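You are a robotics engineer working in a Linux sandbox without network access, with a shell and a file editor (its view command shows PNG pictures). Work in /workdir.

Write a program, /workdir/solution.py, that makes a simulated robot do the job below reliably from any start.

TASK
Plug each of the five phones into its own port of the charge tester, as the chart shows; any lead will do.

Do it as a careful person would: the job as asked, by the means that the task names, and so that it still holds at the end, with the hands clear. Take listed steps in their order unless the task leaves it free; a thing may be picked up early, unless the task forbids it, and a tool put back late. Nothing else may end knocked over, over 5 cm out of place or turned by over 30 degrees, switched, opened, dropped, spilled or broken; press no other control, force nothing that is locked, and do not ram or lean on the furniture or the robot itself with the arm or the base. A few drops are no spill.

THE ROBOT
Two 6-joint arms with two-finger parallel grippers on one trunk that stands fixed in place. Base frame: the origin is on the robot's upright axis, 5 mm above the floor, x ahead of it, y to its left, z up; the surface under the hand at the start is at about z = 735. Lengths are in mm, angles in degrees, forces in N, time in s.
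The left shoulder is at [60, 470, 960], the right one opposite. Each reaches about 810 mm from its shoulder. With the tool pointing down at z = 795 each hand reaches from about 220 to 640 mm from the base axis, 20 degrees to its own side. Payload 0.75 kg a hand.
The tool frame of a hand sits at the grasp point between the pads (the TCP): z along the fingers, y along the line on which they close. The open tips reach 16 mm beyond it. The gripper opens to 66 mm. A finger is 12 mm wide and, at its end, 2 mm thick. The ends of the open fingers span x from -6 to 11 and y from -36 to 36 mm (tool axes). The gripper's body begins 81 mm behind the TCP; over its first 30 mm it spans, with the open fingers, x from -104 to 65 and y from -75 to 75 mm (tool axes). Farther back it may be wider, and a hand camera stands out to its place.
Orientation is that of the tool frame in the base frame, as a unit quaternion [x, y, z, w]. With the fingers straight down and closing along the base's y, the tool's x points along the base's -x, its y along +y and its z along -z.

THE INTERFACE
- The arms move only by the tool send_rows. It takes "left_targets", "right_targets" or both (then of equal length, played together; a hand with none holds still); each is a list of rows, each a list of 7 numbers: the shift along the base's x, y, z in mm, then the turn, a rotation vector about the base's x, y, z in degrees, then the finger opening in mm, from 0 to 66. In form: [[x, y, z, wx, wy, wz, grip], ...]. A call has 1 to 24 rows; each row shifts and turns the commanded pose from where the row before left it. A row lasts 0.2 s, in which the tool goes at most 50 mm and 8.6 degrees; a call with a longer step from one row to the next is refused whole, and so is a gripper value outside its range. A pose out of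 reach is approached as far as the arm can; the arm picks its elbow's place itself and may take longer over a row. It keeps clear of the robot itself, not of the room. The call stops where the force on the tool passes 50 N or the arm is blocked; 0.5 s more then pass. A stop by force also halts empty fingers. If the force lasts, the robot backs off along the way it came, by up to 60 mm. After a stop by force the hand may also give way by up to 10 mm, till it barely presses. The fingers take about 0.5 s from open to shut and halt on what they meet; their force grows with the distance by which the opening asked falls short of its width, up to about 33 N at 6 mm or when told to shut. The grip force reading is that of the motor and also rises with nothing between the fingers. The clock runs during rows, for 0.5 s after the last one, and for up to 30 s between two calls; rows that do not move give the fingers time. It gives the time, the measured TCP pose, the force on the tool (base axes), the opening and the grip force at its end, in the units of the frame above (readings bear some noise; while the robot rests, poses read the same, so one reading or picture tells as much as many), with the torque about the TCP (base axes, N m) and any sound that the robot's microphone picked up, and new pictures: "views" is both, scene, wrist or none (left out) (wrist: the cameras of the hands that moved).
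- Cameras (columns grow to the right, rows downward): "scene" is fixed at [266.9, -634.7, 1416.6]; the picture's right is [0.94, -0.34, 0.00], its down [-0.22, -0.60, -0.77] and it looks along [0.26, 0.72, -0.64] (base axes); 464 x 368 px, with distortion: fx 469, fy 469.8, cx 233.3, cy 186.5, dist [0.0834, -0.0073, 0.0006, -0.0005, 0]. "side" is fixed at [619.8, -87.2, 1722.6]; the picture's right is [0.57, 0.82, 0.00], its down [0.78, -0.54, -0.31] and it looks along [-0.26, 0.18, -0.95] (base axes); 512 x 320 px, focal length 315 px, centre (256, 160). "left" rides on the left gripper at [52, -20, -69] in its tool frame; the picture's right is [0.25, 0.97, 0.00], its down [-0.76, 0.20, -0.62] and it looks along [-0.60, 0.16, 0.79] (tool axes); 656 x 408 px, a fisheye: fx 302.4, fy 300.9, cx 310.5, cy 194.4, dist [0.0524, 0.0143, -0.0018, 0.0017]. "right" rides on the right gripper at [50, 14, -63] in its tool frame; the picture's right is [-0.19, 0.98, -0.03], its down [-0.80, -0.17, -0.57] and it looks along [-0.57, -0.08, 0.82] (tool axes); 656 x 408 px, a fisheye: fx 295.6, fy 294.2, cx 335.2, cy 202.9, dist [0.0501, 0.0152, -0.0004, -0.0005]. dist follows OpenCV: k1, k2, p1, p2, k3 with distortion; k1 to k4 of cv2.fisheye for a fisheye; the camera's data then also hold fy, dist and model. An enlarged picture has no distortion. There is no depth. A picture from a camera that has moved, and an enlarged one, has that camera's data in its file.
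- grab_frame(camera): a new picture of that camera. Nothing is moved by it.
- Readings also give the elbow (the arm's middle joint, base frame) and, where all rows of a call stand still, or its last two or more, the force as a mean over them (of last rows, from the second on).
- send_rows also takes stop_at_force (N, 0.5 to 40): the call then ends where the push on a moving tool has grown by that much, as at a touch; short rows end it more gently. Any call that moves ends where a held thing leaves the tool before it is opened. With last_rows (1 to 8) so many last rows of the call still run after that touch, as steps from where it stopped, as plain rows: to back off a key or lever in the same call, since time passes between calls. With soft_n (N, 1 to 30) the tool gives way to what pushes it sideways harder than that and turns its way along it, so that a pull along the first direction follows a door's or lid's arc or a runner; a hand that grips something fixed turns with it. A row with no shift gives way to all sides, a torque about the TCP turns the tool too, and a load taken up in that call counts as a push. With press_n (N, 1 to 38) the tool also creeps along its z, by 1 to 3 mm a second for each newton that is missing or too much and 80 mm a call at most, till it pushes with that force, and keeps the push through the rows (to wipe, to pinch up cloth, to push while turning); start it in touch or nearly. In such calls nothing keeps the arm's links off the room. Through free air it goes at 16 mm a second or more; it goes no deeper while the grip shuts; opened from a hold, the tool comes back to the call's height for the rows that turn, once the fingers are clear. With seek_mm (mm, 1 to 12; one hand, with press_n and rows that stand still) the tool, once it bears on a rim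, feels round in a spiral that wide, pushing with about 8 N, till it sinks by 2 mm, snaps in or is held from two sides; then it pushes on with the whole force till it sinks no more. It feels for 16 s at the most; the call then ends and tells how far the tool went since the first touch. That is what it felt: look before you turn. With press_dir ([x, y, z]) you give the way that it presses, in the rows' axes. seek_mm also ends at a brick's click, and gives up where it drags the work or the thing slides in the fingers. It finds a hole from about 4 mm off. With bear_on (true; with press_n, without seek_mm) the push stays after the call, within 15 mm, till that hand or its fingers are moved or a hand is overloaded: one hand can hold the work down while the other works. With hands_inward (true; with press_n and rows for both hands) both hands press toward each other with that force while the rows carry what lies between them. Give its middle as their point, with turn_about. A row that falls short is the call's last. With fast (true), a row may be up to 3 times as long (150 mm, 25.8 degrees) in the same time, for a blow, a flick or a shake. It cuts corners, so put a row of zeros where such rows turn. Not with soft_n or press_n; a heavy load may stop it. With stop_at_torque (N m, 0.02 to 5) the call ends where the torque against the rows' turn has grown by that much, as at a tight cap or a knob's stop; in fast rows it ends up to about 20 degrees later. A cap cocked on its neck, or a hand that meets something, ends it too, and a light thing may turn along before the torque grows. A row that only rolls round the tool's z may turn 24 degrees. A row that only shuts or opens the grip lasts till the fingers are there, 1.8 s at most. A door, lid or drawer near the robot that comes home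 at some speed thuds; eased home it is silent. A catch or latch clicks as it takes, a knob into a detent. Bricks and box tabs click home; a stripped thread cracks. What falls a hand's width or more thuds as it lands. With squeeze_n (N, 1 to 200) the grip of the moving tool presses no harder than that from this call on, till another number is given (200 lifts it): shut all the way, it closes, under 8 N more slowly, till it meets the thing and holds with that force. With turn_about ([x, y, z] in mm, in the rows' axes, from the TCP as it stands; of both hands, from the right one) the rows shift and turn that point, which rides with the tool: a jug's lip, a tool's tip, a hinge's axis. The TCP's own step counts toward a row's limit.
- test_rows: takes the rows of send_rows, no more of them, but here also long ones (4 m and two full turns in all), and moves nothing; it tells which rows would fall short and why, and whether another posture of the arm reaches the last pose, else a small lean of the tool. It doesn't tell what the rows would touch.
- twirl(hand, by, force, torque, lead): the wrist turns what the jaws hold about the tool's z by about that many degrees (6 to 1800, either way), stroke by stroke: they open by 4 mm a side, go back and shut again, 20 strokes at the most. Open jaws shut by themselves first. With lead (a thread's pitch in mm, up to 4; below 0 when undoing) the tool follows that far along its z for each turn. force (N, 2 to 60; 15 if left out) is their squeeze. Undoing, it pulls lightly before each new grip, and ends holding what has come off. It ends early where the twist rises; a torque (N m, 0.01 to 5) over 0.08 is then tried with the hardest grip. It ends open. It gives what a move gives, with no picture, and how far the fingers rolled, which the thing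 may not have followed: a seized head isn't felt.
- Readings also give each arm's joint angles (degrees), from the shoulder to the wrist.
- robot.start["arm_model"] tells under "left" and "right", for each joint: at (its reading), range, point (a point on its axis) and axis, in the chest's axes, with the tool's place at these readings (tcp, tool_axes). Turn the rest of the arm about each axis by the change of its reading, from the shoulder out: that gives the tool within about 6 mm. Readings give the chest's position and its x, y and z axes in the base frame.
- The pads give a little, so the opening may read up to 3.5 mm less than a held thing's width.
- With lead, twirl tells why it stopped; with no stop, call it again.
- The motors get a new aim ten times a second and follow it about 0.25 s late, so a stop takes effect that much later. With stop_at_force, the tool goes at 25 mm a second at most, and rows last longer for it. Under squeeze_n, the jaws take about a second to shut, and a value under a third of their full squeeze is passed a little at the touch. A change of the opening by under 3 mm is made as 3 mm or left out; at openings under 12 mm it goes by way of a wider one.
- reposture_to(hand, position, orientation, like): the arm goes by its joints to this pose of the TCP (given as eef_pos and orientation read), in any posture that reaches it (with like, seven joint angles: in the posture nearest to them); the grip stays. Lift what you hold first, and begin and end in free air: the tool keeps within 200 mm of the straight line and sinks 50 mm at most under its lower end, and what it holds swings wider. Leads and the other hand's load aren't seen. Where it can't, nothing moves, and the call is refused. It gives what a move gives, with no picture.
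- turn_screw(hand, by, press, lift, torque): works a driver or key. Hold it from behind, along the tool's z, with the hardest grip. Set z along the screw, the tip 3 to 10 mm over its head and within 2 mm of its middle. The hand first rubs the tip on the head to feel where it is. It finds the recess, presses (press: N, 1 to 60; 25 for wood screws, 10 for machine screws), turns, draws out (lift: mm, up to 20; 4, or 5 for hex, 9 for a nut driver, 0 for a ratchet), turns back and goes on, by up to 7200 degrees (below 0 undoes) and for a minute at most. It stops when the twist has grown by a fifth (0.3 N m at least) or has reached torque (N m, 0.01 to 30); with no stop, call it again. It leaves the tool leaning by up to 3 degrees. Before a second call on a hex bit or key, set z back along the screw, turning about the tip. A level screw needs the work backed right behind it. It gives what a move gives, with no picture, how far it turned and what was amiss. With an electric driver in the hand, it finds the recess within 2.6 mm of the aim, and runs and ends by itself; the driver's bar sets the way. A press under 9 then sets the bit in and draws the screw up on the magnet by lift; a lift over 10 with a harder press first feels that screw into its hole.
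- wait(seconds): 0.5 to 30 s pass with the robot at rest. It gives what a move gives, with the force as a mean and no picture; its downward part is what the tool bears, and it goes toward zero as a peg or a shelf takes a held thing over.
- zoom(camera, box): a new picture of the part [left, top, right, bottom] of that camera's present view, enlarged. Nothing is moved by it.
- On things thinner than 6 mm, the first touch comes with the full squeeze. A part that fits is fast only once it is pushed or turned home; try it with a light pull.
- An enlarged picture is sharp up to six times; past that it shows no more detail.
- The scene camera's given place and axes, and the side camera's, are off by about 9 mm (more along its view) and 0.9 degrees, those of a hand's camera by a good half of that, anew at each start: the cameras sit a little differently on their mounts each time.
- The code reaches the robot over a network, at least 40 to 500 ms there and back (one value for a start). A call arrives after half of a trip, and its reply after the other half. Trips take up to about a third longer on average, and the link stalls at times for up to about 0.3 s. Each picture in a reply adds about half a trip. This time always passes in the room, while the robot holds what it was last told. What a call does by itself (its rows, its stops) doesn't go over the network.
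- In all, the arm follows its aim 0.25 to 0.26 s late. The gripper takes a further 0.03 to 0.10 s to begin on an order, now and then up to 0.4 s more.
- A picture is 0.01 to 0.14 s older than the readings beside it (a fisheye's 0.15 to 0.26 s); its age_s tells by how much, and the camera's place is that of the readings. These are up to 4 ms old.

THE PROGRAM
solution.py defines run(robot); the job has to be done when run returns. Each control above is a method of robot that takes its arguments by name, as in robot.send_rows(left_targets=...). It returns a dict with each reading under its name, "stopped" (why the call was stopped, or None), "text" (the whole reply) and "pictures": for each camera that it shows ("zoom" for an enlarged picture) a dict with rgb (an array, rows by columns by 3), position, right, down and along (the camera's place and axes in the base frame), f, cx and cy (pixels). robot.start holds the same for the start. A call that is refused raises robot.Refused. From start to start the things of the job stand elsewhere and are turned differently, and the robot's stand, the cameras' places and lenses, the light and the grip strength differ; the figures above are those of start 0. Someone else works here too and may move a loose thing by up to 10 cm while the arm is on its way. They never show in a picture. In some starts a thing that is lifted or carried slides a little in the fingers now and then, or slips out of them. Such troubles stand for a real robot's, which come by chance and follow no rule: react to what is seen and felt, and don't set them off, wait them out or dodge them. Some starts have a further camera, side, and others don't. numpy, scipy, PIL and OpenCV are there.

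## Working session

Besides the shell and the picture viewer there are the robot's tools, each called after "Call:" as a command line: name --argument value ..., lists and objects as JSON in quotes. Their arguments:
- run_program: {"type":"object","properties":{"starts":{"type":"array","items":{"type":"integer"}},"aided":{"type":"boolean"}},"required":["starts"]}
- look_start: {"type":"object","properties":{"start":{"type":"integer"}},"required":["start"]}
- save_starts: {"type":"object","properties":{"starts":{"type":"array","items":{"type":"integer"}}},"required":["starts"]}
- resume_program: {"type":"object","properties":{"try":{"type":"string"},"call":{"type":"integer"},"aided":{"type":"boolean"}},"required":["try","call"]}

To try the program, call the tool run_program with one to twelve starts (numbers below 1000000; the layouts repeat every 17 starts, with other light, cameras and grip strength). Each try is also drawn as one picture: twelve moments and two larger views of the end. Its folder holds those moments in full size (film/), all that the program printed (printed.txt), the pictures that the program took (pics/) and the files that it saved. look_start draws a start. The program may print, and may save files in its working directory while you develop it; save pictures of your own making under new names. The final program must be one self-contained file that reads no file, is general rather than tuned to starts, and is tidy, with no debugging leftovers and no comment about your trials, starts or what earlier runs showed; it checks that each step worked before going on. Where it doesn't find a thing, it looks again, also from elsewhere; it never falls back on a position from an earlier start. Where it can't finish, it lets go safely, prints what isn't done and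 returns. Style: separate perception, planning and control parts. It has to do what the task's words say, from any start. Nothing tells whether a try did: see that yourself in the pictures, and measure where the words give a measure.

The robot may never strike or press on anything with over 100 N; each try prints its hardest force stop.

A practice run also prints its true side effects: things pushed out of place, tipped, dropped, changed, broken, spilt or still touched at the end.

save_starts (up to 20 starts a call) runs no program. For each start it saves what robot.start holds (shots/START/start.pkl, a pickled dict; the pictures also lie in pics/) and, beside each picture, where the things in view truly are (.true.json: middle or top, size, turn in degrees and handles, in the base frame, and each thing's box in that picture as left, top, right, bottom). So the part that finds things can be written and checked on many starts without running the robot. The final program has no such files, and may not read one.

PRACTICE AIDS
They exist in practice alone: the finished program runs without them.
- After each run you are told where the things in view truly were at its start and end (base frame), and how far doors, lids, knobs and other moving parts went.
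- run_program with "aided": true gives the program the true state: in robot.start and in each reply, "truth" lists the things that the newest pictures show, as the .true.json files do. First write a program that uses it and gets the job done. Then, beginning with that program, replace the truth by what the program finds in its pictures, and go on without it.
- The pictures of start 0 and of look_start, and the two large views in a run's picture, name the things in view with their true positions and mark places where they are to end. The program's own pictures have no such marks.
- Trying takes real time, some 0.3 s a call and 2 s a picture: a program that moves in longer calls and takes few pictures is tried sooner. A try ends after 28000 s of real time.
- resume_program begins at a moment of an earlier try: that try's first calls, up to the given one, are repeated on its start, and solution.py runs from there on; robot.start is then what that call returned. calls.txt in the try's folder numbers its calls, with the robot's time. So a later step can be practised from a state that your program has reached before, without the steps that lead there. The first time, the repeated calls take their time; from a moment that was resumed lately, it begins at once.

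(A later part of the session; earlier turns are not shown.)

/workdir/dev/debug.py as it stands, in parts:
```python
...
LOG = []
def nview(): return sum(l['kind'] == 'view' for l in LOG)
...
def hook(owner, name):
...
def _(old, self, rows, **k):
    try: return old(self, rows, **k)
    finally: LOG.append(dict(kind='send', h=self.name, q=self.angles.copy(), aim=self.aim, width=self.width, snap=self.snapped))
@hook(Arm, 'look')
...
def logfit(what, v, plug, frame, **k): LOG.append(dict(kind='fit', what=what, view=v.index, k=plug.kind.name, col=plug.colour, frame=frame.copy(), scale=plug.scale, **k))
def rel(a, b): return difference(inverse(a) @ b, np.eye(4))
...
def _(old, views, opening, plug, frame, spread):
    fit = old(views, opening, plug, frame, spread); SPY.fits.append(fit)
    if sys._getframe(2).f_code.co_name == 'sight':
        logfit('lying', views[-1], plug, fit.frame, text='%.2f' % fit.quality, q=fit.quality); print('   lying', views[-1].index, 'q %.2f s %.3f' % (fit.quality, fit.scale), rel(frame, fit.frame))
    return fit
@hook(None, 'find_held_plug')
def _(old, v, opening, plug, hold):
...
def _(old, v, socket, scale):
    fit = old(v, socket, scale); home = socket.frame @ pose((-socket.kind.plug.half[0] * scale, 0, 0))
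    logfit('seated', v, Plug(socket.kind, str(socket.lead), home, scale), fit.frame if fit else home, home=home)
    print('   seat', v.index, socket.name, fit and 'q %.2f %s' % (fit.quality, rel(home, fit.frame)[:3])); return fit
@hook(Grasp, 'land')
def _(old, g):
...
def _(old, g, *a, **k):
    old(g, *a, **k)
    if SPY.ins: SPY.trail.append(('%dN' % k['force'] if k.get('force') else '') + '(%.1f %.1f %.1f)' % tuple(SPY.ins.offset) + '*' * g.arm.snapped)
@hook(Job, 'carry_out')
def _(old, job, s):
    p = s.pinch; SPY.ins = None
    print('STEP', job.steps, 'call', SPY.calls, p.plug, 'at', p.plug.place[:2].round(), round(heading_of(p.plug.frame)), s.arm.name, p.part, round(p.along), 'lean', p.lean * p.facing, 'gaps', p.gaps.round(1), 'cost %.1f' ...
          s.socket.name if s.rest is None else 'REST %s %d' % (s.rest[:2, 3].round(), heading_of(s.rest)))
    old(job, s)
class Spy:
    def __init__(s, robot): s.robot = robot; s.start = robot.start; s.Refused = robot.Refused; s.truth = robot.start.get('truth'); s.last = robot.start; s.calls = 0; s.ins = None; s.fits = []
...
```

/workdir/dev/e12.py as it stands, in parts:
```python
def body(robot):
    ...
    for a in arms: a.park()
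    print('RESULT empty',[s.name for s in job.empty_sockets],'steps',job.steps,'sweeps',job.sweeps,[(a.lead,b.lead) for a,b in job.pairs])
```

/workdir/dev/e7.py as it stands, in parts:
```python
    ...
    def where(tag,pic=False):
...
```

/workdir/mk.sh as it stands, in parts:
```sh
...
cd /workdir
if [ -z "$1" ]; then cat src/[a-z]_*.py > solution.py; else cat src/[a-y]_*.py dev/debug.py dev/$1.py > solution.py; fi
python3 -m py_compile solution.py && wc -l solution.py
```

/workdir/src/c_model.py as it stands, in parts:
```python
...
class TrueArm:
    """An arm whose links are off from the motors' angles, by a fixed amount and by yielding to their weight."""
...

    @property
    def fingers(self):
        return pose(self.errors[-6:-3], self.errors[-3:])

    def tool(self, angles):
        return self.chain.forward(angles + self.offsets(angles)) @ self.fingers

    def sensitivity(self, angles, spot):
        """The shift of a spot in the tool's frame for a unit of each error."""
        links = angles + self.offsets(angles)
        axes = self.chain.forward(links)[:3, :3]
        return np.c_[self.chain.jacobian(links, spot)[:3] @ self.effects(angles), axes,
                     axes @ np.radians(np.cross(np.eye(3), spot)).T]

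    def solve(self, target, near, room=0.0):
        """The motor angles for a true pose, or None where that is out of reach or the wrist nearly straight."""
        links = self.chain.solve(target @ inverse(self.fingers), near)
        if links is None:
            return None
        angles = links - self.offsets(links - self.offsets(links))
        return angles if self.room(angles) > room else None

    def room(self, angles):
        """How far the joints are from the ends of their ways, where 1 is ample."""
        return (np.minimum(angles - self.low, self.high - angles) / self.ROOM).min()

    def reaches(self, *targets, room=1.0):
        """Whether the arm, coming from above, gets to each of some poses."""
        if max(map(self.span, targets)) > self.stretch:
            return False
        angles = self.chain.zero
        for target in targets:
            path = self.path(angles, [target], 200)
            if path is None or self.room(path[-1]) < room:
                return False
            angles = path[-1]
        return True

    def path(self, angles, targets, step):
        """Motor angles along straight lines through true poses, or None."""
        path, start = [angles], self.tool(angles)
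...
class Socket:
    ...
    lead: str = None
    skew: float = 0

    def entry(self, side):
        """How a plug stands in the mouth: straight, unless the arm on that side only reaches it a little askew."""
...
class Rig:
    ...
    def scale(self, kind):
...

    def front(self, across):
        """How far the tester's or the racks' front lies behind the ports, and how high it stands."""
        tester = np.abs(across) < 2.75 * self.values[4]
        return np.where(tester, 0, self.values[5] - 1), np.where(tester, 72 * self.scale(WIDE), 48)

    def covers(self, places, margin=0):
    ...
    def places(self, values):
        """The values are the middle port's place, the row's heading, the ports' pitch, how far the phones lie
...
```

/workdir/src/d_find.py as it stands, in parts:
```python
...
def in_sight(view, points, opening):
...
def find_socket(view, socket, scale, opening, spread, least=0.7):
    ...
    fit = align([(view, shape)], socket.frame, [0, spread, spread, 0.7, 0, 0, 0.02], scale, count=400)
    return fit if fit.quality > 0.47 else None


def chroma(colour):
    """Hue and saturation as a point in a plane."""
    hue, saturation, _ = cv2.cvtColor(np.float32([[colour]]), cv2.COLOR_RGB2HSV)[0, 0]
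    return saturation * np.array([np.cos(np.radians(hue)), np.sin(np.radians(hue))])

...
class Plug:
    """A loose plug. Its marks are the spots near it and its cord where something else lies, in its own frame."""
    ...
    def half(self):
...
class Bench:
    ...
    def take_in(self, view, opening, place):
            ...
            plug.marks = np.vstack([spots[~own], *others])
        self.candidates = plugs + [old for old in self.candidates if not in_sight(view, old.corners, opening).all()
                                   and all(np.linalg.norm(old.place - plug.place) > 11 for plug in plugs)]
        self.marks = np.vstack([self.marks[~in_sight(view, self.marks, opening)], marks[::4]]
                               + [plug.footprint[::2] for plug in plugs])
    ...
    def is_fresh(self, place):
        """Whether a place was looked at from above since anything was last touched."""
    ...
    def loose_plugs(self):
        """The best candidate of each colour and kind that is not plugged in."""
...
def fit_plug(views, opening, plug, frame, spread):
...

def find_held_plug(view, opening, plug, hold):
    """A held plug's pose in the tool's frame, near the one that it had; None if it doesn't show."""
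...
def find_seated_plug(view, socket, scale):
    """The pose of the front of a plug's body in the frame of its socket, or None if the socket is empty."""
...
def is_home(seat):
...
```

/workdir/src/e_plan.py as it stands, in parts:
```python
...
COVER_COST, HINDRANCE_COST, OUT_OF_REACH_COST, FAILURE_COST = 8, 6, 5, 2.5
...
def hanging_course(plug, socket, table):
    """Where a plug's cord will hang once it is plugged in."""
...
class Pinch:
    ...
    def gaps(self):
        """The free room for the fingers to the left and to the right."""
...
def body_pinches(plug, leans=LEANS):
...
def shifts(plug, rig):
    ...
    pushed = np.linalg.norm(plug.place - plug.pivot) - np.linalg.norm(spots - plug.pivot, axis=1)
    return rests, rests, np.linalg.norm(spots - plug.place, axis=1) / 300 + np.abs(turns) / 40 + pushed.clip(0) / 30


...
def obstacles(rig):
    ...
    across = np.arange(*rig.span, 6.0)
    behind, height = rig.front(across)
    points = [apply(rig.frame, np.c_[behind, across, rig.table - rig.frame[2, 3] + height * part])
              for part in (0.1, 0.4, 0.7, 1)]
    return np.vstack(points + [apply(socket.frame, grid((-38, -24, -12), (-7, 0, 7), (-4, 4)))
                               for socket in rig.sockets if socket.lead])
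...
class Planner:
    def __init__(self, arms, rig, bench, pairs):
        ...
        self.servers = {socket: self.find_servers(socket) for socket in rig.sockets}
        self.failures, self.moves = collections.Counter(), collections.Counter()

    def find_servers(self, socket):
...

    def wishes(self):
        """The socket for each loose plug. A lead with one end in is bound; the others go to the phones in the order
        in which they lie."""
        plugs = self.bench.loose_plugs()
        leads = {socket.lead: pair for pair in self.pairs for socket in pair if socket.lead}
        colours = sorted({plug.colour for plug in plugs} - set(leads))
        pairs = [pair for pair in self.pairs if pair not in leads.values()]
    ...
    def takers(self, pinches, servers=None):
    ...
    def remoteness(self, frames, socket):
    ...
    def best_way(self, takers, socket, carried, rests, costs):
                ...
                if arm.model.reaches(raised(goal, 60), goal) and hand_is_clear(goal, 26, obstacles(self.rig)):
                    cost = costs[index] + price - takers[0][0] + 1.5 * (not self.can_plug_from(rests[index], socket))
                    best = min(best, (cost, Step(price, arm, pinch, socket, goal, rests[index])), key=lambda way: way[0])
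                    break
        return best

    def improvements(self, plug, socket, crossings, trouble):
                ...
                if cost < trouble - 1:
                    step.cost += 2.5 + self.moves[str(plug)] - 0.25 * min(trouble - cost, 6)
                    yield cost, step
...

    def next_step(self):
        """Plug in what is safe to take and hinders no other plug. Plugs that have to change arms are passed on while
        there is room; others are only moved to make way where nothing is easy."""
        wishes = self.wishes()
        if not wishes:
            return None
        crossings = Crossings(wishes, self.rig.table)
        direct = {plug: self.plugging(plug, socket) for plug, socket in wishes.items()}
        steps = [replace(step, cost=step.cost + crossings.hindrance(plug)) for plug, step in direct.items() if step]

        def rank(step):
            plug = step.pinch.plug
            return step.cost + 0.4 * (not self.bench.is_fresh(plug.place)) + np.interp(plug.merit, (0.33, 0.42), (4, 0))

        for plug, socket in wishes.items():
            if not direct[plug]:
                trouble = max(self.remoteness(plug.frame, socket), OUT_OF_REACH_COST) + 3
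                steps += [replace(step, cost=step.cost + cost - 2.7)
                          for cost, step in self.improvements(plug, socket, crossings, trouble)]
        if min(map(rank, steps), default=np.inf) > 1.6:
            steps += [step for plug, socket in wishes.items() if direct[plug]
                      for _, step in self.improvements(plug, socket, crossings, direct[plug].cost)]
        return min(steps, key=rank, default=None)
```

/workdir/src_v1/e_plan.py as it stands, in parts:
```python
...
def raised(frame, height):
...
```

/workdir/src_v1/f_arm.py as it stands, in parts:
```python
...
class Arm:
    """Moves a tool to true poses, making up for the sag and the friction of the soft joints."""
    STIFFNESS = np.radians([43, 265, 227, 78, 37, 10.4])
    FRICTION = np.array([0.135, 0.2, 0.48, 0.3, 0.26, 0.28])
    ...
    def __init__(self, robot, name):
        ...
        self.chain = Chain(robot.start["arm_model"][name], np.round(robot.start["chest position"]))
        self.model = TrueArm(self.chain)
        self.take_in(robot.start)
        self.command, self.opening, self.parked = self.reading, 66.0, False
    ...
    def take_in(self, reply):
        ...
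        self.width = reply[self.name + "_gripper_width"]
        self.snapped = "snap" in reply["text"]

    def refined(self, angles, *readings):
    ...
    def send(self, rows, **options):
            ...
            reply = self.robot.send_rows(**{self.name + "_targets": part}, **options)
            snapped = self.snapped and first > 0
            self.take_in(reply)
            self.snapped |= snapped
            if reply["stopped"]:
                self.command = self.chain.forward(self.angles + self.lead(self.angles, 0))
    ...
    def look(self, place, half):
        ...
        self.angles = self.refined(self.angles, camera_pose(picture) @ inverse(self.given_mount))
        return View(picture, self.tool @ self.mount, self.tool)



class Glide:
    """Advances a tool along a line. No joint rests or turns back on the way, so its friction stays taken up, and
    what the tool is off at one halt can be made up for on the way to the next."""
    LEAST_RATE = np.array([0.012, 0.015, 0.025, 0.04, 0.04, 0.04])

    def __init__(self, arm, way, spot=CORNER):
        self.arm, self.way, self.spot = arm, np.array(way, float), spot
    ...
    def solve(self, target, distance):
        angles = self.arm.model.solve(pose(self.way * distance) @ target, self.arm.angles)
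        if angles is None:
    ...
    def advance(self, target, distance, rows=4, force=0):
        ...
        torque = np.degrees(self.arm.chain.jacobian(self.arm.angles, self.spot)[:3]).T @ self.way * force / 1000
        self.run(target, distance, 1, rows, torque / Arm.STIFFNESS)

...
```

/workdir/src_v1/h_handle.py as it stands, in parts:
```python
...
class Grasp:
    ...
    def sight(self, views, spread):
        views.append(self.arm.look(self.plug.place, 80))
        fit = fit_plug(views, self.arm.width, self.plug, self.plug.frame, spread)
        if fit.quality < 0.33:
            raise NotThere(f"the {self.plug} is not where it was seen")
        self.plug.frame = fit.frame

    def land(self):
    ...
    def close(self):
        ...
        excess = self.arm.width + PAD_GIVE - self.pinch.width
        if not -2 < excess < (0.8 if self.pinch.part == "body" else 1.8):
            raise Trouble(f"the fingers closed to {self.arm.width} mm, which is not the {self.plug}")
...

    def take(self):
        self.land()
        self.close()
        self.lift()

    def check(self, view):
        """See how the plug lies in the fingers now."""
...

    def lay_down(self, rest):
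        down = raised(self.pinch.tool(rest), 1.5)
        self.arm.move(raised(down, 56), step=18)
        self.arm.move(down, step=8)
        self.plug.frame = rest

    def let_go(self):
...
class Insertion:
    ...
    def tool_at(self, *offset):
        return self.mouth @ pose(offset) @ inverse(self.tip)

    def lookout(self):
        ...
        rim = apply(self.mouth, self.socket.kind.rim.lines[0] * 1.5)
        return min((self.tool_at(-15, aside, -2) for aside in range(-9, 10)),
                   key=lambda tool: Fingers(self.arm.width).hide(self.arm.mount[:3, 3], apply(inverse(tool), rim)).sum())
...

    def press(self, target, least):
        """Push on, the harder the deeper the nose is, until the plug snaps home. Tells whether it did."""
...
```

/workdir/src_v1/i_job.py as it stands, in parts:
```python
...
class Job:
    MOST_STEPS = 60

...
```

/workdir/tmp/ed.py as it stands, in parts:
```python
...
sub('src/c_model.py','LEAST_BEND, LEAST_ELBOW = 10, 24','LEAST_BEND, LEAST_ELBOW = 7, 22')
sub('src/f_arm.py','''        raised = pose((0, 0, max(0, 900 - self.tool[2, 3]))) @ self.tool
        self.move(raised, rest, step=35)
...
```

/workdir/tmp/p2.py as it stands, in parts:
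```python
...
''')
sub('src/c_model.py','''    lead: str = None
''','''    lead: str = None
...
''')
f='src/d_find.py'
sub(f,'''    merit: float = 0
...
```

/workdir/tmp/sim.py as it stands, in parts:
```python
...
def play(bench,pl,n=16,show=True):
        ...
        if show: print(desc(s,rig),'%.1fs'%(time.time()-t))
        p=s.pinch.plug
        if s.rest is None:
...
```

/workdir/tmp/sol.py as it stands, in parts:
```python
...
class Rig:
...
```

```bash
cd /workdir/tmp && cat > t26.py <<'E'
from lib import *
st,log=load('014_start0'); rig=logrig(st,log); V=[l for l in log if l['kind']=='view']; ims=[]
print([(v['index'],v['tag'][:12]) for v in V[:34] if v['tag']=='sight_phones'])
for i in (39,12,25):
    v=logview(V[i]); im=bgr(v,.55)
    for x,c in ((4,(0,0,255)),(14,(0,255,0)),(24,(255,0,0))):
        P=apply(rig.frame,np.c_[[x]*60,np.linspace(100,360,60),[rig.table-rig.frame[2,3]]*60])
        for u in v.project(P): cv2.circle(im,tuple(u.astype(int).tolist()),2,c,-1)
    ims.append(im)
ims+=[cv2.resize(cv2.imread('/workdir/shots/%d/pics/000_scene.png'%s)[60:330,60:400],None,fx=2,fy=2,interpolation=cv2.INTER_CUBIC) for s in (3,5,14)]
mont(ims,'/workdir/tmp/m.png',3,520)
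E
python t26.py
```

```text
[(10, 'sight_phones'), (11, 'sight_phones'), (12, 'sight_phones'), (20, 'sight_phones'), (21, 'sight_phones'), (22, 'sight_phones')]
```

View /workdir/tmp/m.png

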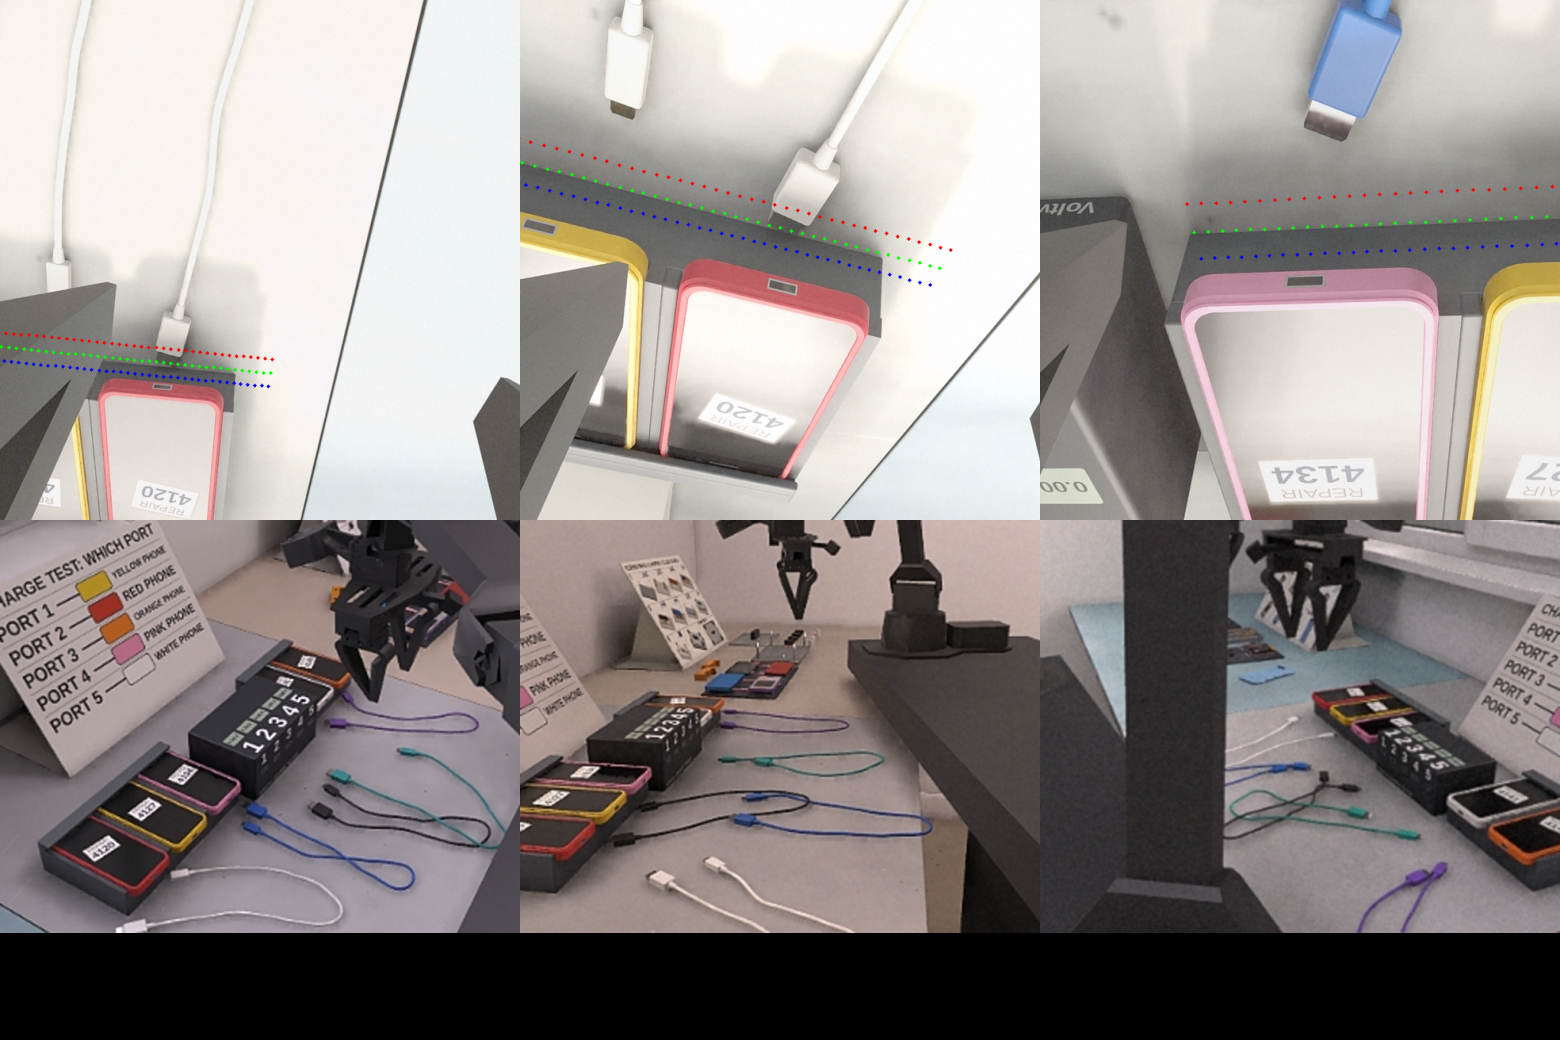

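```bash
cd /workdir && cat > tmp/p4.py <<'E'
from sub import sub
f='src/c_model.py'
sub(f,'''    def front(self, across):
        """How far the tester's or the racks' front lies behind the ports, and how high it stands."""
        tester = np.abs(across) < 2.75 * self.values[4]
        return np.where(tester, 0, self.values[5] - 1), np.where(tester, 72 * self.scale(WIDE), 48)
''','''    def front(self, across, part=0.0):
        """How far the tester's or the racks' front lies behind the ports at a part of its height, and that height."""
        tester, overhang = np.abs(across) < 2.75 * self.values[4], 10 * (part < 0.6)
        return np.where(tester, 0, self.values[5] - 1 + overhang), part * np.where(tester, 72 * self.scale(WIDE), 48)
''')
f='src/e_plan.py'
sub(f,'''    behind, height = rig.front(across)
    points = [apply(rig.frame, np.c_[behind, across, rig.table - rig.frame[2, 3] + height * part])
              for part in (0.1, 0.4, 0.7, 1)]
''','''    points = [apply(rig.frame, np.c_[behind, across, rig.table - rig.frame[2, 3] + height])
              for behind, height in (rig.front(across, part) for part in (0.1, 0.4, 0.65, 1))]
''')
sub(f,'''    return rests, rests, np.linalg.norm(spots - plug.place, axis=1) / 300 + np.abs(turns) / 40 + pushed.clip(0) / 30
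''','''    askew = np.abs(wrap(headings - heading_of(rig.frame))) - 50
    way = np.linalg.norm(spots - plug.place, axis=1)
    return rests, rests, way / 300 + np.abs(turns) / 40 + pushed.clip(0) / 30 + askew.clip(0) / 40
''')
f='src/d_find.py'
sub(f,'''        self.candidates = plugs + [old for old in self.candidates if not in_sight(view, old.corners, opening).all()
                                   and all(np.linalg.norm(old.place - plug.place) > 11 for plug in plugs)]
''','''        central = [plug for plug in plugs if np.linalg.norm(plug.place - place) < 100]
        kept = [old for old in self.candidates if np.linalg.norm(old.place - place) > (
            100 if in_sight(view, old.corners, opening).all() else 30)]
        self.candidates = []
        for plug in central + sorted(kept + plugs, key=lambda plug: -plug.merit):
            if all(np.linalg.norm(other.place - plug.place) > 11 for other in self.candidates):
                self.candidates.append(plug)
''')
f='src/f_arm.py'
sub(f,'''        self.model = TrueArm(self.chain)
''','''        self.model, self.heard = TrueArm(self.chain), ""
''')
sub(f,'''        self.snapped = "snap" in reply["text"]
''','''        self.heard += "".join(line for line in reply["text"].splitlines() if line.startswith("heard"))
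''')
sub(f,'''            snapped = self.snapped and first > 0
            self.take_in(reply)
            self.snapped |= snapped
''','''            self.take_in(reply)
''')
sub(f,"angles = self.arm.model.solve(pose(self.way * distance) @ target, self.arm.angles)","angles = self.arm.model.solve(pose(self.way * distance) @ target, self.arm.angles, room=-1)")
sub(f,"np.radians([43, 265","np.radians([60, 265")
sub(f,"self.run(target, distance, 1, rows, torque / Arm.STIFFNESS)","self.run(target, distance, 1, rows, np.clip(torque / Arm.STIFFNESS, -self.MOST_LAG, self.MOST_LAG))")
sub(f,"0.04, 0.04, 0.04])\n","0.04, 0.04, 0.04])\n    MOST_LAG = 6.6\n")
sub(f,"self.tool)\n\n\n\nclass Glide","self.tool)\n\n\nclass Glide")

f='src/h_handle.py'
sub(f,'''        views.append(self.arm.look(self.plug.place, 80))
        fit = fit_plug(views, self.arm.width, self.plug, self.plug.frame, spread)
        if fit.quality < 0.33:
            raise NotThere(f"the {self.plug} is not where it was seen")
        self.plug.frame = fit.frame
''','''        if self.pinch.part == "body":
            views.append(self.arm.look(self.plug.place, 80))
            frame = find_lying_plug(views, self.arm.width, self.plug, spread)
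            if frame is None:
                raise NotThere(f"the {self.plug} does not lie as it seemed to")
            self.plug.frame = frame
''')
sub(f,'''(0.8 if self.pinch.part == "body" else 1.8):''','''0.8:''')
sub(f,'''    def take(self):
        self.land()
        self.close()
        self.lift()
''','''    def take(self):
        self.land()
        self.close()
        if self.pinch.part == "body":
            self.lift()
''')
sub(f,'''    def lay_down(self, rest):
        down = raised(self.pinch.tool(rest), 1.5)
        self.arm.move(raised(down, 56), step=18)
        self.arm.move(down, step=8)
        self.plug.frame = rest
''','''    def lay_down(self, step):
        if self.pinch.part == "body":
            self.arm.move(raised(step.goal, 58), step=18)
            self.arm.move(raised(step.goal, 1.5), step=8)
        else:
            self.arm.move(raised(self.arm.tool, 8), raised(step.goal, 8), raised(step.goal, 4), step=6)
        self.plug.frame = step.rest
''')
sub(f,"return self.mouth @ pose(offset) @ inverse(self.tip)","return self.mouth @ pose(offset) @ self.socket.entry(self.arm.side) @ inverse(self.tip)")
sub(f,"self.tool_at(-15, aside, -2)","self.tool_at(-15, aside, -self.grasp.pinch.lean / 10)")
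s=open('/workdir/'+f).read(); i=s.index('    def press(self')
s=s[:i]+'''    @property
    def slack(self):
        """How far a phone will slide before it meets its stop."""
        return max(0, apply(inverse(self.mouth), self.socket.frame[:3, 3])[0])

    def press(self, target, least):
        """Push on, the harder the deeper the nose is, until the plug snaps home. Tells whether the nose is in."""
        snaps, force, (depth, *entry) = self.arm.heard.count("snap"), 3, self.offset
        while force <= max(least, np.interp(depth - self.slack, (1, 2.4, 2.8), (8, 13, 33))):
            self.glide.advance(target, depth + 2.5, force=force)
            gain, depth = self.offset[0] - depth, self.offset[0]
            if self.arm.heard.count("snap") > snaps:
                self.glide.advance(target, depth + 1, rows=2, force=force + 2)
                break
            force += 5 * (gain < 1.2)
            if depth > self.slack + self.length + 6 or np.abs(self.offset[1:] - entry).max() > 3:
                break
        self.odds *= 1 - 0.85 * self.catches(self.offset[1:])
        self.glide.advance(target, self.offset[0])
        return self.arm.heard.count("snap") > snaps or (force > 33 and depth > self.slack + self.length - 2)

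    def carry_out(self):
        self.arm.move(self.tool_at(-38, 0, 22), step=18)
        self.arm.move(raised(self.lookout(), 20), self.lookout(), step=10)
        self.sight()
        for attempt in range(9):
            target = self.touch()
            if self.press(target, 18 if attempt % 3 == 2 else 0):
                return
            self.glide.back_off(target, 4, rows=8)
            self.arm.move(self.tool_at(-12, 0, 0), self.lookout(), step=4)
            self.sight()
        raise Trouble(f"the {self.grasp.plug} does not go into {self.socket.name}")


def sight_seat(arm, rig, socket):
    place = apply(socket.frame, (-18, 0, 0))
    arm.opening = 66
    face(arm, place, heading_of(socket.frame), 25, 50, 20)
    return find_seated_plug(arm.look(place, 70), socket, rig.scale(socket.kind))


def press_home(arm, lean, rig, socket, seat):
    """Take hold of a plug that stands out of its socket, and push it in."""
    plug = Plug(socket.kind, socket.lead, socket.frame, rig.scale(socket.kind))
    plug.frame = socket.frame @ socket.entry(arm.side) @ pose((seat[0, 3] - plug.half[0], 0, 0))
    grasp = Grasp(arm, rig, body_pinches(plug, [lean])[0])
    tool = grasp.pinch.tool(plug.frame)
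    arm.opening = grasp.pinch.width + 10
    arm.move(raised(tool, 45), raised(tool, 25))
    try:
        glide = Glide(arm, (0, 0, -1))
        glide.back_off(tool, 30)
        glide.advance(tool, -12)
        glide.correct(0.8)
        glide.advance(tool, 0)
        grasp.close()
        insertion = Insertion(grasp, socket)
        target = insertion.tool_at(0, 0, 0)
        insertion.glide.back_off(target, -insertion.offset[0])
        insertion.press(target, 33)
    finally:
        grasp.let_go()


'''
open('/workdir/'+f,'w').write(s)
sub('src/d_find.py','''def find_held_plug(''','''def find_lying_plug(views, opening, plug, spread):
    """A loose plug's pose, near the one that it was thought to have; None if it doesn't show. It may rest on a cord."""
    best, most = None, 0.33
    for roll, pitch in ((0, 0), (0, 10), (0, -10), (18, 0), (-18, 0)):
        tilted = roll != 0 or pitch != 0
        fit = fit_plug(views, opening, plug, plug.frame @ pose((-tilted, 0, 2 * tilted), (roll, pitch, 0)), spread)
        if fit.quality - 0.05 * tilted > most:
            best, most = fit.frame, fit.quality - 0.05 * tilted
        if most > 0.5:
            break
    return best


def find_held_plug(''')

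f='src/i_job.py'
s=open('/workdir/'+f).read(); i=s.index('    def next_step(self')
s=s[:i]+'''    def next_step(self):
        """The best step, planned on new pictures of the places that it touches."""
        for looks in itertools.count():
            step = self.planner.next_step()
            stale = [place for place in step.places[:3 if looks < 6 else 1] if not self.bench.is_fresh(place)] if step else []
            if not stale:
                return step
            self.look_at(stale[0])

    def put_back(self, grasp, socket):
        """Lay a plug that is still in the fingers on a free spot, unless its nose is in the socket."""
        arm, plug = grasp.arm, grasp.plug
        if grasp.hold is not None and arm.width > 6:
            plug.frame = arm.tool @ grasp.hold
            if np.linalg.norm(plug.place - socket.frame[:3, 3]) > plug.kind.plug.reach * plug.scale - 3:
                arm.send([(*self.rig.frame[:3, 0] * -3, 0, 0, 0)] * 4 + [(-2, 0, 6, 0, 0, 0)] * 4)
                if step := self.planner.setting_down(arm, grasp.pinch, socket):
                    grasp.lay_down(step)

    def check_seat(self, socket):
        """See whether a plug is home in a socket, and press it home if not. Tells whether all was well at once."""
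        for attempt in range(4):
            arm, lean = min(self.planner.servers[socket], key=lambda server: server[0].parked)
            seat = sight_seat(self.use(arm), self.rig, socket)
            socket.home = is_home(seat)
            if seat is None:
                socket.lead = None
                del self.bench.hanging[socket]
            if seat is None or socket.home or attempt == 3:
                return socket.home and attempt == 0
            print(f"Pressing the plug in {socket.name} home.")
            with contextlib.suppress(Trouble):
                press_home(arm, lean, self.rig, socket, seat)
            arm.park()

    def carry_out(self, step):
        arm, plug, socket = self.use(step.arm), step.pinch.plug, step.socket
        grasp, offered = Grasp(arm, self.rig, step.pinch), False
        self.steps += 1
        self.bench.watched.clear()
        try:
            grasp.take()
            if step.goal is None:
                offered = True
                Insertion(grasp, socket).carry_out()
            else:
                self.planner.moves[str(plug)] += 1
                grasp.lay_down(step)
            grasp.let_go()
        except Trouble as trouble:
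            print(f"Trying anew, since {trouble}.")
            self.planner.failures[str(plug), step.pinch.part] += 1
            if isinstance(trouble, NotThere):
                self.bench.mistaken.append(plug.place)
            with contextlib.suppress(Trouble):
                self.put_back(grasp, socket)
            with contextlib.suppress(Trouble):
                grasp.let_go()
            arm.park()
        if offered:
            socket.lead, self.bench.hanging[socket] = plug.colour, hanging_course(plug, socket, self.rig.table)
            self.check_seat(socket)
        if socket.lead:
            self.bench.candidates.remove(plug)
        else:
            self.look_at(plug.place)

    def inspect(self):
        """Check every plug that was put in. Tells whether all were home."""
        for arm in self.arms:
            arm.heard = ""
        sockets = sorted((socket for socket in self.rig.sockets if socket.lead), key=lambda socket: socket.frame[1, 3])
        return all([self.check_seat(socket) for socket in sockets])

    def finish(self):
        while len(self.planner.wishes()) < len(self.empty_sockets) and self.sweeps < 2:
            self.sweep()
        while self.steps < self.MOST_STEPS and self.sweeps < 10:
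            if not self.empty_sockets or any("pop" in arm.heard for arm in self.arms):
                self.steps += 3
                if self.inspect() and not self.empty_sockets:
                    return
            elif step := self.next_step():
                self.carry_out(step)
            else:
                self.sweep()


'''
open('/workdir/'+f,'w').write(s)
sub('src/c_model.py',"    skew: float = 0\n","    home: bool = False\n    skew: float = 0\n")

f='dev/debug.py'
sub(f,"width=self.width, snap=self.snapped))","width=self.width, F=SPY.last[self.name + '_contact_force'], M=SPY.last[self.name + '_wrist_torque'], ins=SPY.ins is not None))")
sub(f,"'*' * g.arm.snapped)","'*' * ('snap' in SPY.last['text']))")
s=open('/workdir/'+f).read()
i=s.index("    fit = old(v, socket, scale); home"); j=s.index("@hook(Grasp, 'land')")
s=s[:i]+'''    seat = old(v, socket, scale); back = pose((-socket.kind.plug.half[0] * scale, 0, 0)); home = socket.frame @ back
    logfit('seated', v, Plug(socket.kind, str(socket.lead), home, scale), socket.frame @ seat @ back if seat is not None else home, home=home, socket=socket.frame)
    print('   seat', v.index, socket.name, None if seat is None else difference(seat, np.eye(4)), is_home(seat)); return seat
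'''+s[j:]
i=s.index("    if sys._getframe(2).f_code.co_name == 'sight':"); j=s.index("@hook(None, 'find_held_plug')")
s=s[:i]+'''    return fit
@hook(None, 'find_lying_plug')
def _(old, views, opening, plug, spread):
    SPY.fits = []; f = old(views, opening, plug, spread); q = max(f.quality for f in SPY.fits)
    logfit('lying', views[-1], plug, plug.frame if f is None else f, text='%.2f' % q, q=q, prior=plug.frame); print('   lying', views[-1].index, 'q %.2f/%d' % (q, len(SPY.fits)), None if f is None else rel(plug.frame, f))
    return f
'''+s[j:]
i=s.index("    print('STEP'"); j=s.index("class Spy")
s=s[:i]+'''    R = lambda F: '(%d,%d,%d)' % (*apply(inverse(job.rig.frame), F[:3, 3])[:2], wrap(heading_of(F) - heading_of(job.rig.frame)))
    print('STEP', job.steps, 'c%d v%d' % (SPY.calls, nview()), str(p.plug)[:-5], '%.2f' % p.plug.merit, R(p.plug.frame), s.arm.name[0], '%s@%d' % (p.part, p.spot[0, 3]), 'lean', p.lean, p.gaps.round(), 'cost %.1f' % s.cost, '->',
          s.socket.name.replace('the phone for port', 'phone') if s.rest is None else 'REST' + R(s.rest))
    b = job.bench
    LOG.append(dict(kind='step', n=job.steps, marks=b.marks.astype(np.float32), hanging={job.rig.sockets.index(k): v for k, v in b.hanging.items()}, leads=[k.lead for k in job.rig.sockets],
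                    plugs=[dict(k=q.kind.name, colour=q.colour, frame=q.frame, scale=q.scale, merit=q.merit, cord=q.cord, marks=q.marks.astype(np.float32)) for q in b.loose_plugs()],
                    arrow=[(p.plug.frame @ p.spot)[:3, 3], s.socket.frame[:3, 3] if s.goal is None else apply(s.goal, CORNER)], failures=dict(job.planner.failures), moves=dict(job.planner.moves)))
    old(job, s)
'''+s[j:]
open('/workdir/'+f,'w').write(s)
sub('dev/e12.py',"[s.name for s in job.empty_sockets]","[s.name for s in rig.sockets if not s.home]")
sub('src/i_job.py',"MOST_STEPS = 60","MOST_STEPS = 40")
E
cd tmp && python p4.py && cd .. && ./mk.sh e12 && cd tmp && python sim.py 014_start35 39 && python sim.py 014_start45 43
```

```text
2046 solution.py
[('green wide plug', np.float64(0.65)), ('blue wide plug', np.float64(0.67)), ('purple slim plug', np.float64(0.54)), ('white slim plug', np.float64(0.39)), ('black slim plug', np.float64(0.51)), ('green slim plug', np.float64(0.58)), ('black wide plug', np.float64(0.6)), ('white wide plug', np.float64(0.62)), ('purple wide plug', np.float64(0.63)), ('blue slim plug', np.float64(0.64))]
purple slim      (-13,-181,11) r body@-3 lean 22 gaps [16. 16.] cost 0.0 -> phone 3 0.1s
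purple wide      (-38,-137,55) r body@-3 lean 22 gaps [16. 16.] cost 1.0 -> REST(-49,-254,-7) 2.5s
green slim       (-39,-61,17) r body@-3 lean 28 gaps [16. 16.] cost 0.0 -> phone 5 0.1s
green wide       (-51,-19,17) r body@-3 lean 28 gaps [16. 16.] cost 0.0 -> port 5 0.1s
black wide       (-86,88,27) r body@-3 lean 28 gaps [16. 16.] cost 0.0 -> port 4 0.1s
white wide       (-113,226,-11) l cord@-43 lean 12 gaps [16. 16.] cost 1.5 -> REST(-159,276,-56) 1.6s
white wide       (-159,276,-56) l cord@-41 lean 12 gaps [16. 16.] cost -0.0 -> REST(-175,308,-90) 1.2s
white slim       (-181,245,34) l body@-3 lean 28 gaps [16. 16.] cost 0.0 -> phone 2 1.5s
blue wide        (-8,215,2) l body@-3 lean 28 gaps [16. 16.] cost 0.0 -> port 1 0.1s
blue slim        (-30,150,18) l body@-3 lean 28 gaps [16. 16.] cost 0.0 -> phone 1 0.1s
black slim       (-25,14,-8) l body@-7 lean 45 gaps [16. 16.] cost 0.0 -> phone 4 0.1s
white wide       (-175,308,-90) l body@-3 lean 45 gaps [16. 16.] cost 0.0 -> port 2 0.0s
purple wide      (-49,-254,-7) r body@-3 lean 28 gaps [16. 16.] cost 0.0 -> port 3 0.0s
[('white wide plug', np.float64(0.49)), ('purple wide plug', np.float64(0.5)), ('white slim plug', np.float64(0.54)), ('purple slim plug', np.float64(0.54)), ('black slim plug', np.float64(0.55)), ('green wide plug', np.float64(0.6)), ('black wide plug', np.float64(0.6)), ('blue wide plug', np.float64(0.61)), ('blue slim plug', np.float64(0.62)), ('green slim plug', np.float64(0.64))]
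purple wide      (-5,-168,-39) r cord@-43 lean 12 gaps [16. 16.] cost -1.0 -> REST(-25,-159,-13) 1.0s
white wide       (-78,275,35) l body@-3 lean 42 gaps [16. 16.] cost -1.0 -> REST(-190,-14,-63) 0.4s
white slim       (-41,247,0) l body@-3 lean 40 gaps [16. 16.] cost 0.0 -> phone 1 0.1s
purple slim      (-48,-230,-74) r body@-3 lean 28 gaps [16. 16.] cost 0.0 -> phone 3 0.1s
black slim       (-77,25,-2) r body@0 lean 0 gaps [16. 10.] cost 1.0 -> REST(-78,-242,-57) 4.2s
green wide       (-95,2,41) r body@-3 lean 22 gaps [16. 16.] cost 1.1 -> REST(-50,-86,8) 4.3s
purple wide      (-25,-159,-13) r body@-3 lean 28 gaps [16. 16.] cost 0.0 -> port 3 0.1s
green slim       (-53,-49,16) r body@-3 lean 28 gaps [16. 16.] cost 0.0 -> phone 5 0.1s
green wide       (-50,-86,8) r body@-3 lean 28 gaps [16. 16.] cost 0.0 -> port 5 0.1s
black wide       (-76,68,-1) r body@-3 lean 28 gaps [16. 16.] cost 0.0 -> port 4 0.1s
black slim       (-78,-242,-57) r body@0 lean 45 gaps [16. 16.] cost 0.0 -> phone 4 0.1s
blue wide        (-124,128,1) l cord@-108 lean 12 gaps [16. 13.] cost 1.5 -> REST(-148,140,-5) 0.9s
blue slim        (-130,112,-11) l body@-3 lean 28 gaps [12. 16.] cost 0.0 -> phone 2 0.0s
blue wide        (-148,140,-5) r body@-3 lean 28 gaps [16. 16.] cost 0.3 -> port 2 0.0s
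white wide       (-190,-14,-63) r body@-3 lean 28 gaps [16. 16.] cost 0.0 -> port 1 0.0s
```

```bash
cd /workdir && cat > tmp/p5.py <<'E'
from sub import sub
f='src/e_plan.py'
sub(f,'''        self.failures, self.moves = collections.Counter(), collections.Counter()
''','''        self.failures, self.moves, self.bound = collections.Counter(), collections.Counter(), {}
''')
sub(f,'''    def wishes(self):
        """The socket for each loose plug. A lead with one end in is bound; the others go to the phones in the order
        in which they lie."""
        plugs = self.bench.loose_plugs()
        leads = {socket.lead: pair for pair in self.pairs for socket in pair if socket.lead}
''','''    def bind(self, colour, socket):
        self.bound[colour] = next(pair for pair in self.pairs if socket in pair)

    def wishes(self):
        """The socket for each loose plug. Leads that are not yet bound go to the phones in the order in which they lie."""
        plugs, leads = self.bench.loose_plugs(), dict(self.bound)
''')
sub(f,"way / 300 + np.abs","way / 150 + np.abs")
sub(f,'''                    cost = costs[index] + price - takers[0][0] + 1.5 * (not self.can_plug_from(rests[index], socket))
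''','''                    cost = costs[index] + price - takers[0][0]
                    if not self.can_plug_from(rests[index], socket):
                        cost += max(OUT_OF_REACH_COST - self.remoteness(rests[index], socket), 0)
''')
sub(f,"- 0.25 * min(trouble - cost, 6)","- np.interp(trouble - cost, (0, 4, 15), (0, 1.2, 1.6))")
sub('src/i_job.py','''            grasp.take()
''','''            grasp.take()
            self.planner.bind(plug.colour, socket)
''')
E
cd tmp && python p5.py && cd .. && ./mk.sh e12 && cd tmp && python sim.py 014_start35 39 | tail -n +2 && python sim.py 014_start45 43 | tail -n +2
```

```text
2050 solution.py
purple slim      (-13,-181,11) r body@-3 lean 22 gaps [16. 16.] cost 0.0 -> phone 3 0.1s
purple wide      (-38,-137,55) r body@-3 lean 22 gaps [16. 16.] cost 1.2 -> REST(-49,-170,22) 2.5s
green slim       (-39,-61,17) r body@-3 lean 28 gaps [16. 16.] cost 0.0 -> phone 5 0.1s
green wide       (-51,-19,17) r body@-3 lean 28 gaps [16. 16.] cost 0.0 -> port 5 0.1s
black slim       (-25,14,-8) r body@-3 lean 28 gaps [16. 16.] cost 0.0 -> phone 5 0.4s
black wide       (-86,88,27) r body@-3 lean 28 gaps [16. 16.] cost 0.0 -> port 5 0.4s
purple wide      (-49,-170,22) r body@-3 lean 22 gaps [16. 16.] cost 0.0 -> port 5 0.3s
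blue slim        (-30,150,18) l body@-3 lean 28 gaps [16. 16.] cost 0.0 -> phone 4 0.3s
blue wide        (-8,215,2) l body@-3 lean 28 gaps [16. 16.] cost 1.7 -> port 1 0.8s
white wide       (-113,226,-11) l body@-3 lean 22 gaps [16. 16.] cost 1.6 -> REST(-92,249,-14) 0.7s
white slim       (-181,245,34) l body@-3 lean 28 gaps [16. 16.] cost 0.0 -> phone 1 0.4s
white wide       (-92,249,-14) l body@-3 lean 45 gaps [16. 16.] cost 0.0 -> port 2 0.0s
purple wide      (-5,-168,-39) r cord@-43 lean 12 gaps [16. 16.] cost -0.8 -> REST(-25,-159,-13) 1.0s
white wide       (-78,275,35) l body@0 lean 22 gaps [16. 16.] cost -0.3 -> REST(-162,261,60) 0.5s
white slim       (-41,247,0) l body@-3 lean 40 gaps [16. 16.] cost 0.0 -> phone 1 0.1s
purple slim      (-48,-230,-74) r body@-3 lean 28 gaps [16. 16.] cost 0.0 -> phone 3 0.1s
green wide       (-95,2,41) r body@-3 lean 22 gaps [15. 16.] cost 0.0 -> port 3 0.1s
green slim       (-53,-49,16) r body@-3 lean 28 gaps [16. 16.] cost 0.0 -> phone 3 0.1s
purple wide      (-25,-159,-13) r body@-3 lean 28 gaps [16. 16.] cost 0.0 -> port 5 0.1s
blue wide        (-124,128,1) l cord@-108 lean 12 gaps [16. 13.] cost 1.2 -> REST(-148,140,-5) 1.7s
black wide       (-76,68,-1) r body@-3 lean 28 gaps [16. 16.] cost 1.5 -> port 4 1.4s
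black slim       (-77,25,-2) r body@-3 lean 28 gaps [16. 16.] cost 0.0 -> phone 5 0.1s
white wide       (-162,261,60) r body@-3 lean 34 gaps [16. 16.] cost 0.0 -> port 4 0.0s
blue slim        (-130,112,-11) l body@-3 lean 40 gaps [11. 16.] cost 0.0 -> phone 1 0.0s
blue wide        (-148,140,-5) r body@-3 lean 28 gaps [16. 16.] cost 0.0 -> port 1 0.0s
```

```bash
cd /workdir && sed -i 's/^        p=s.pinch.plug$/        p=s.pinch.plug; pl.bind(p.colour,s.socket)/' tmp/sim.py
```

```text
(no output)
```

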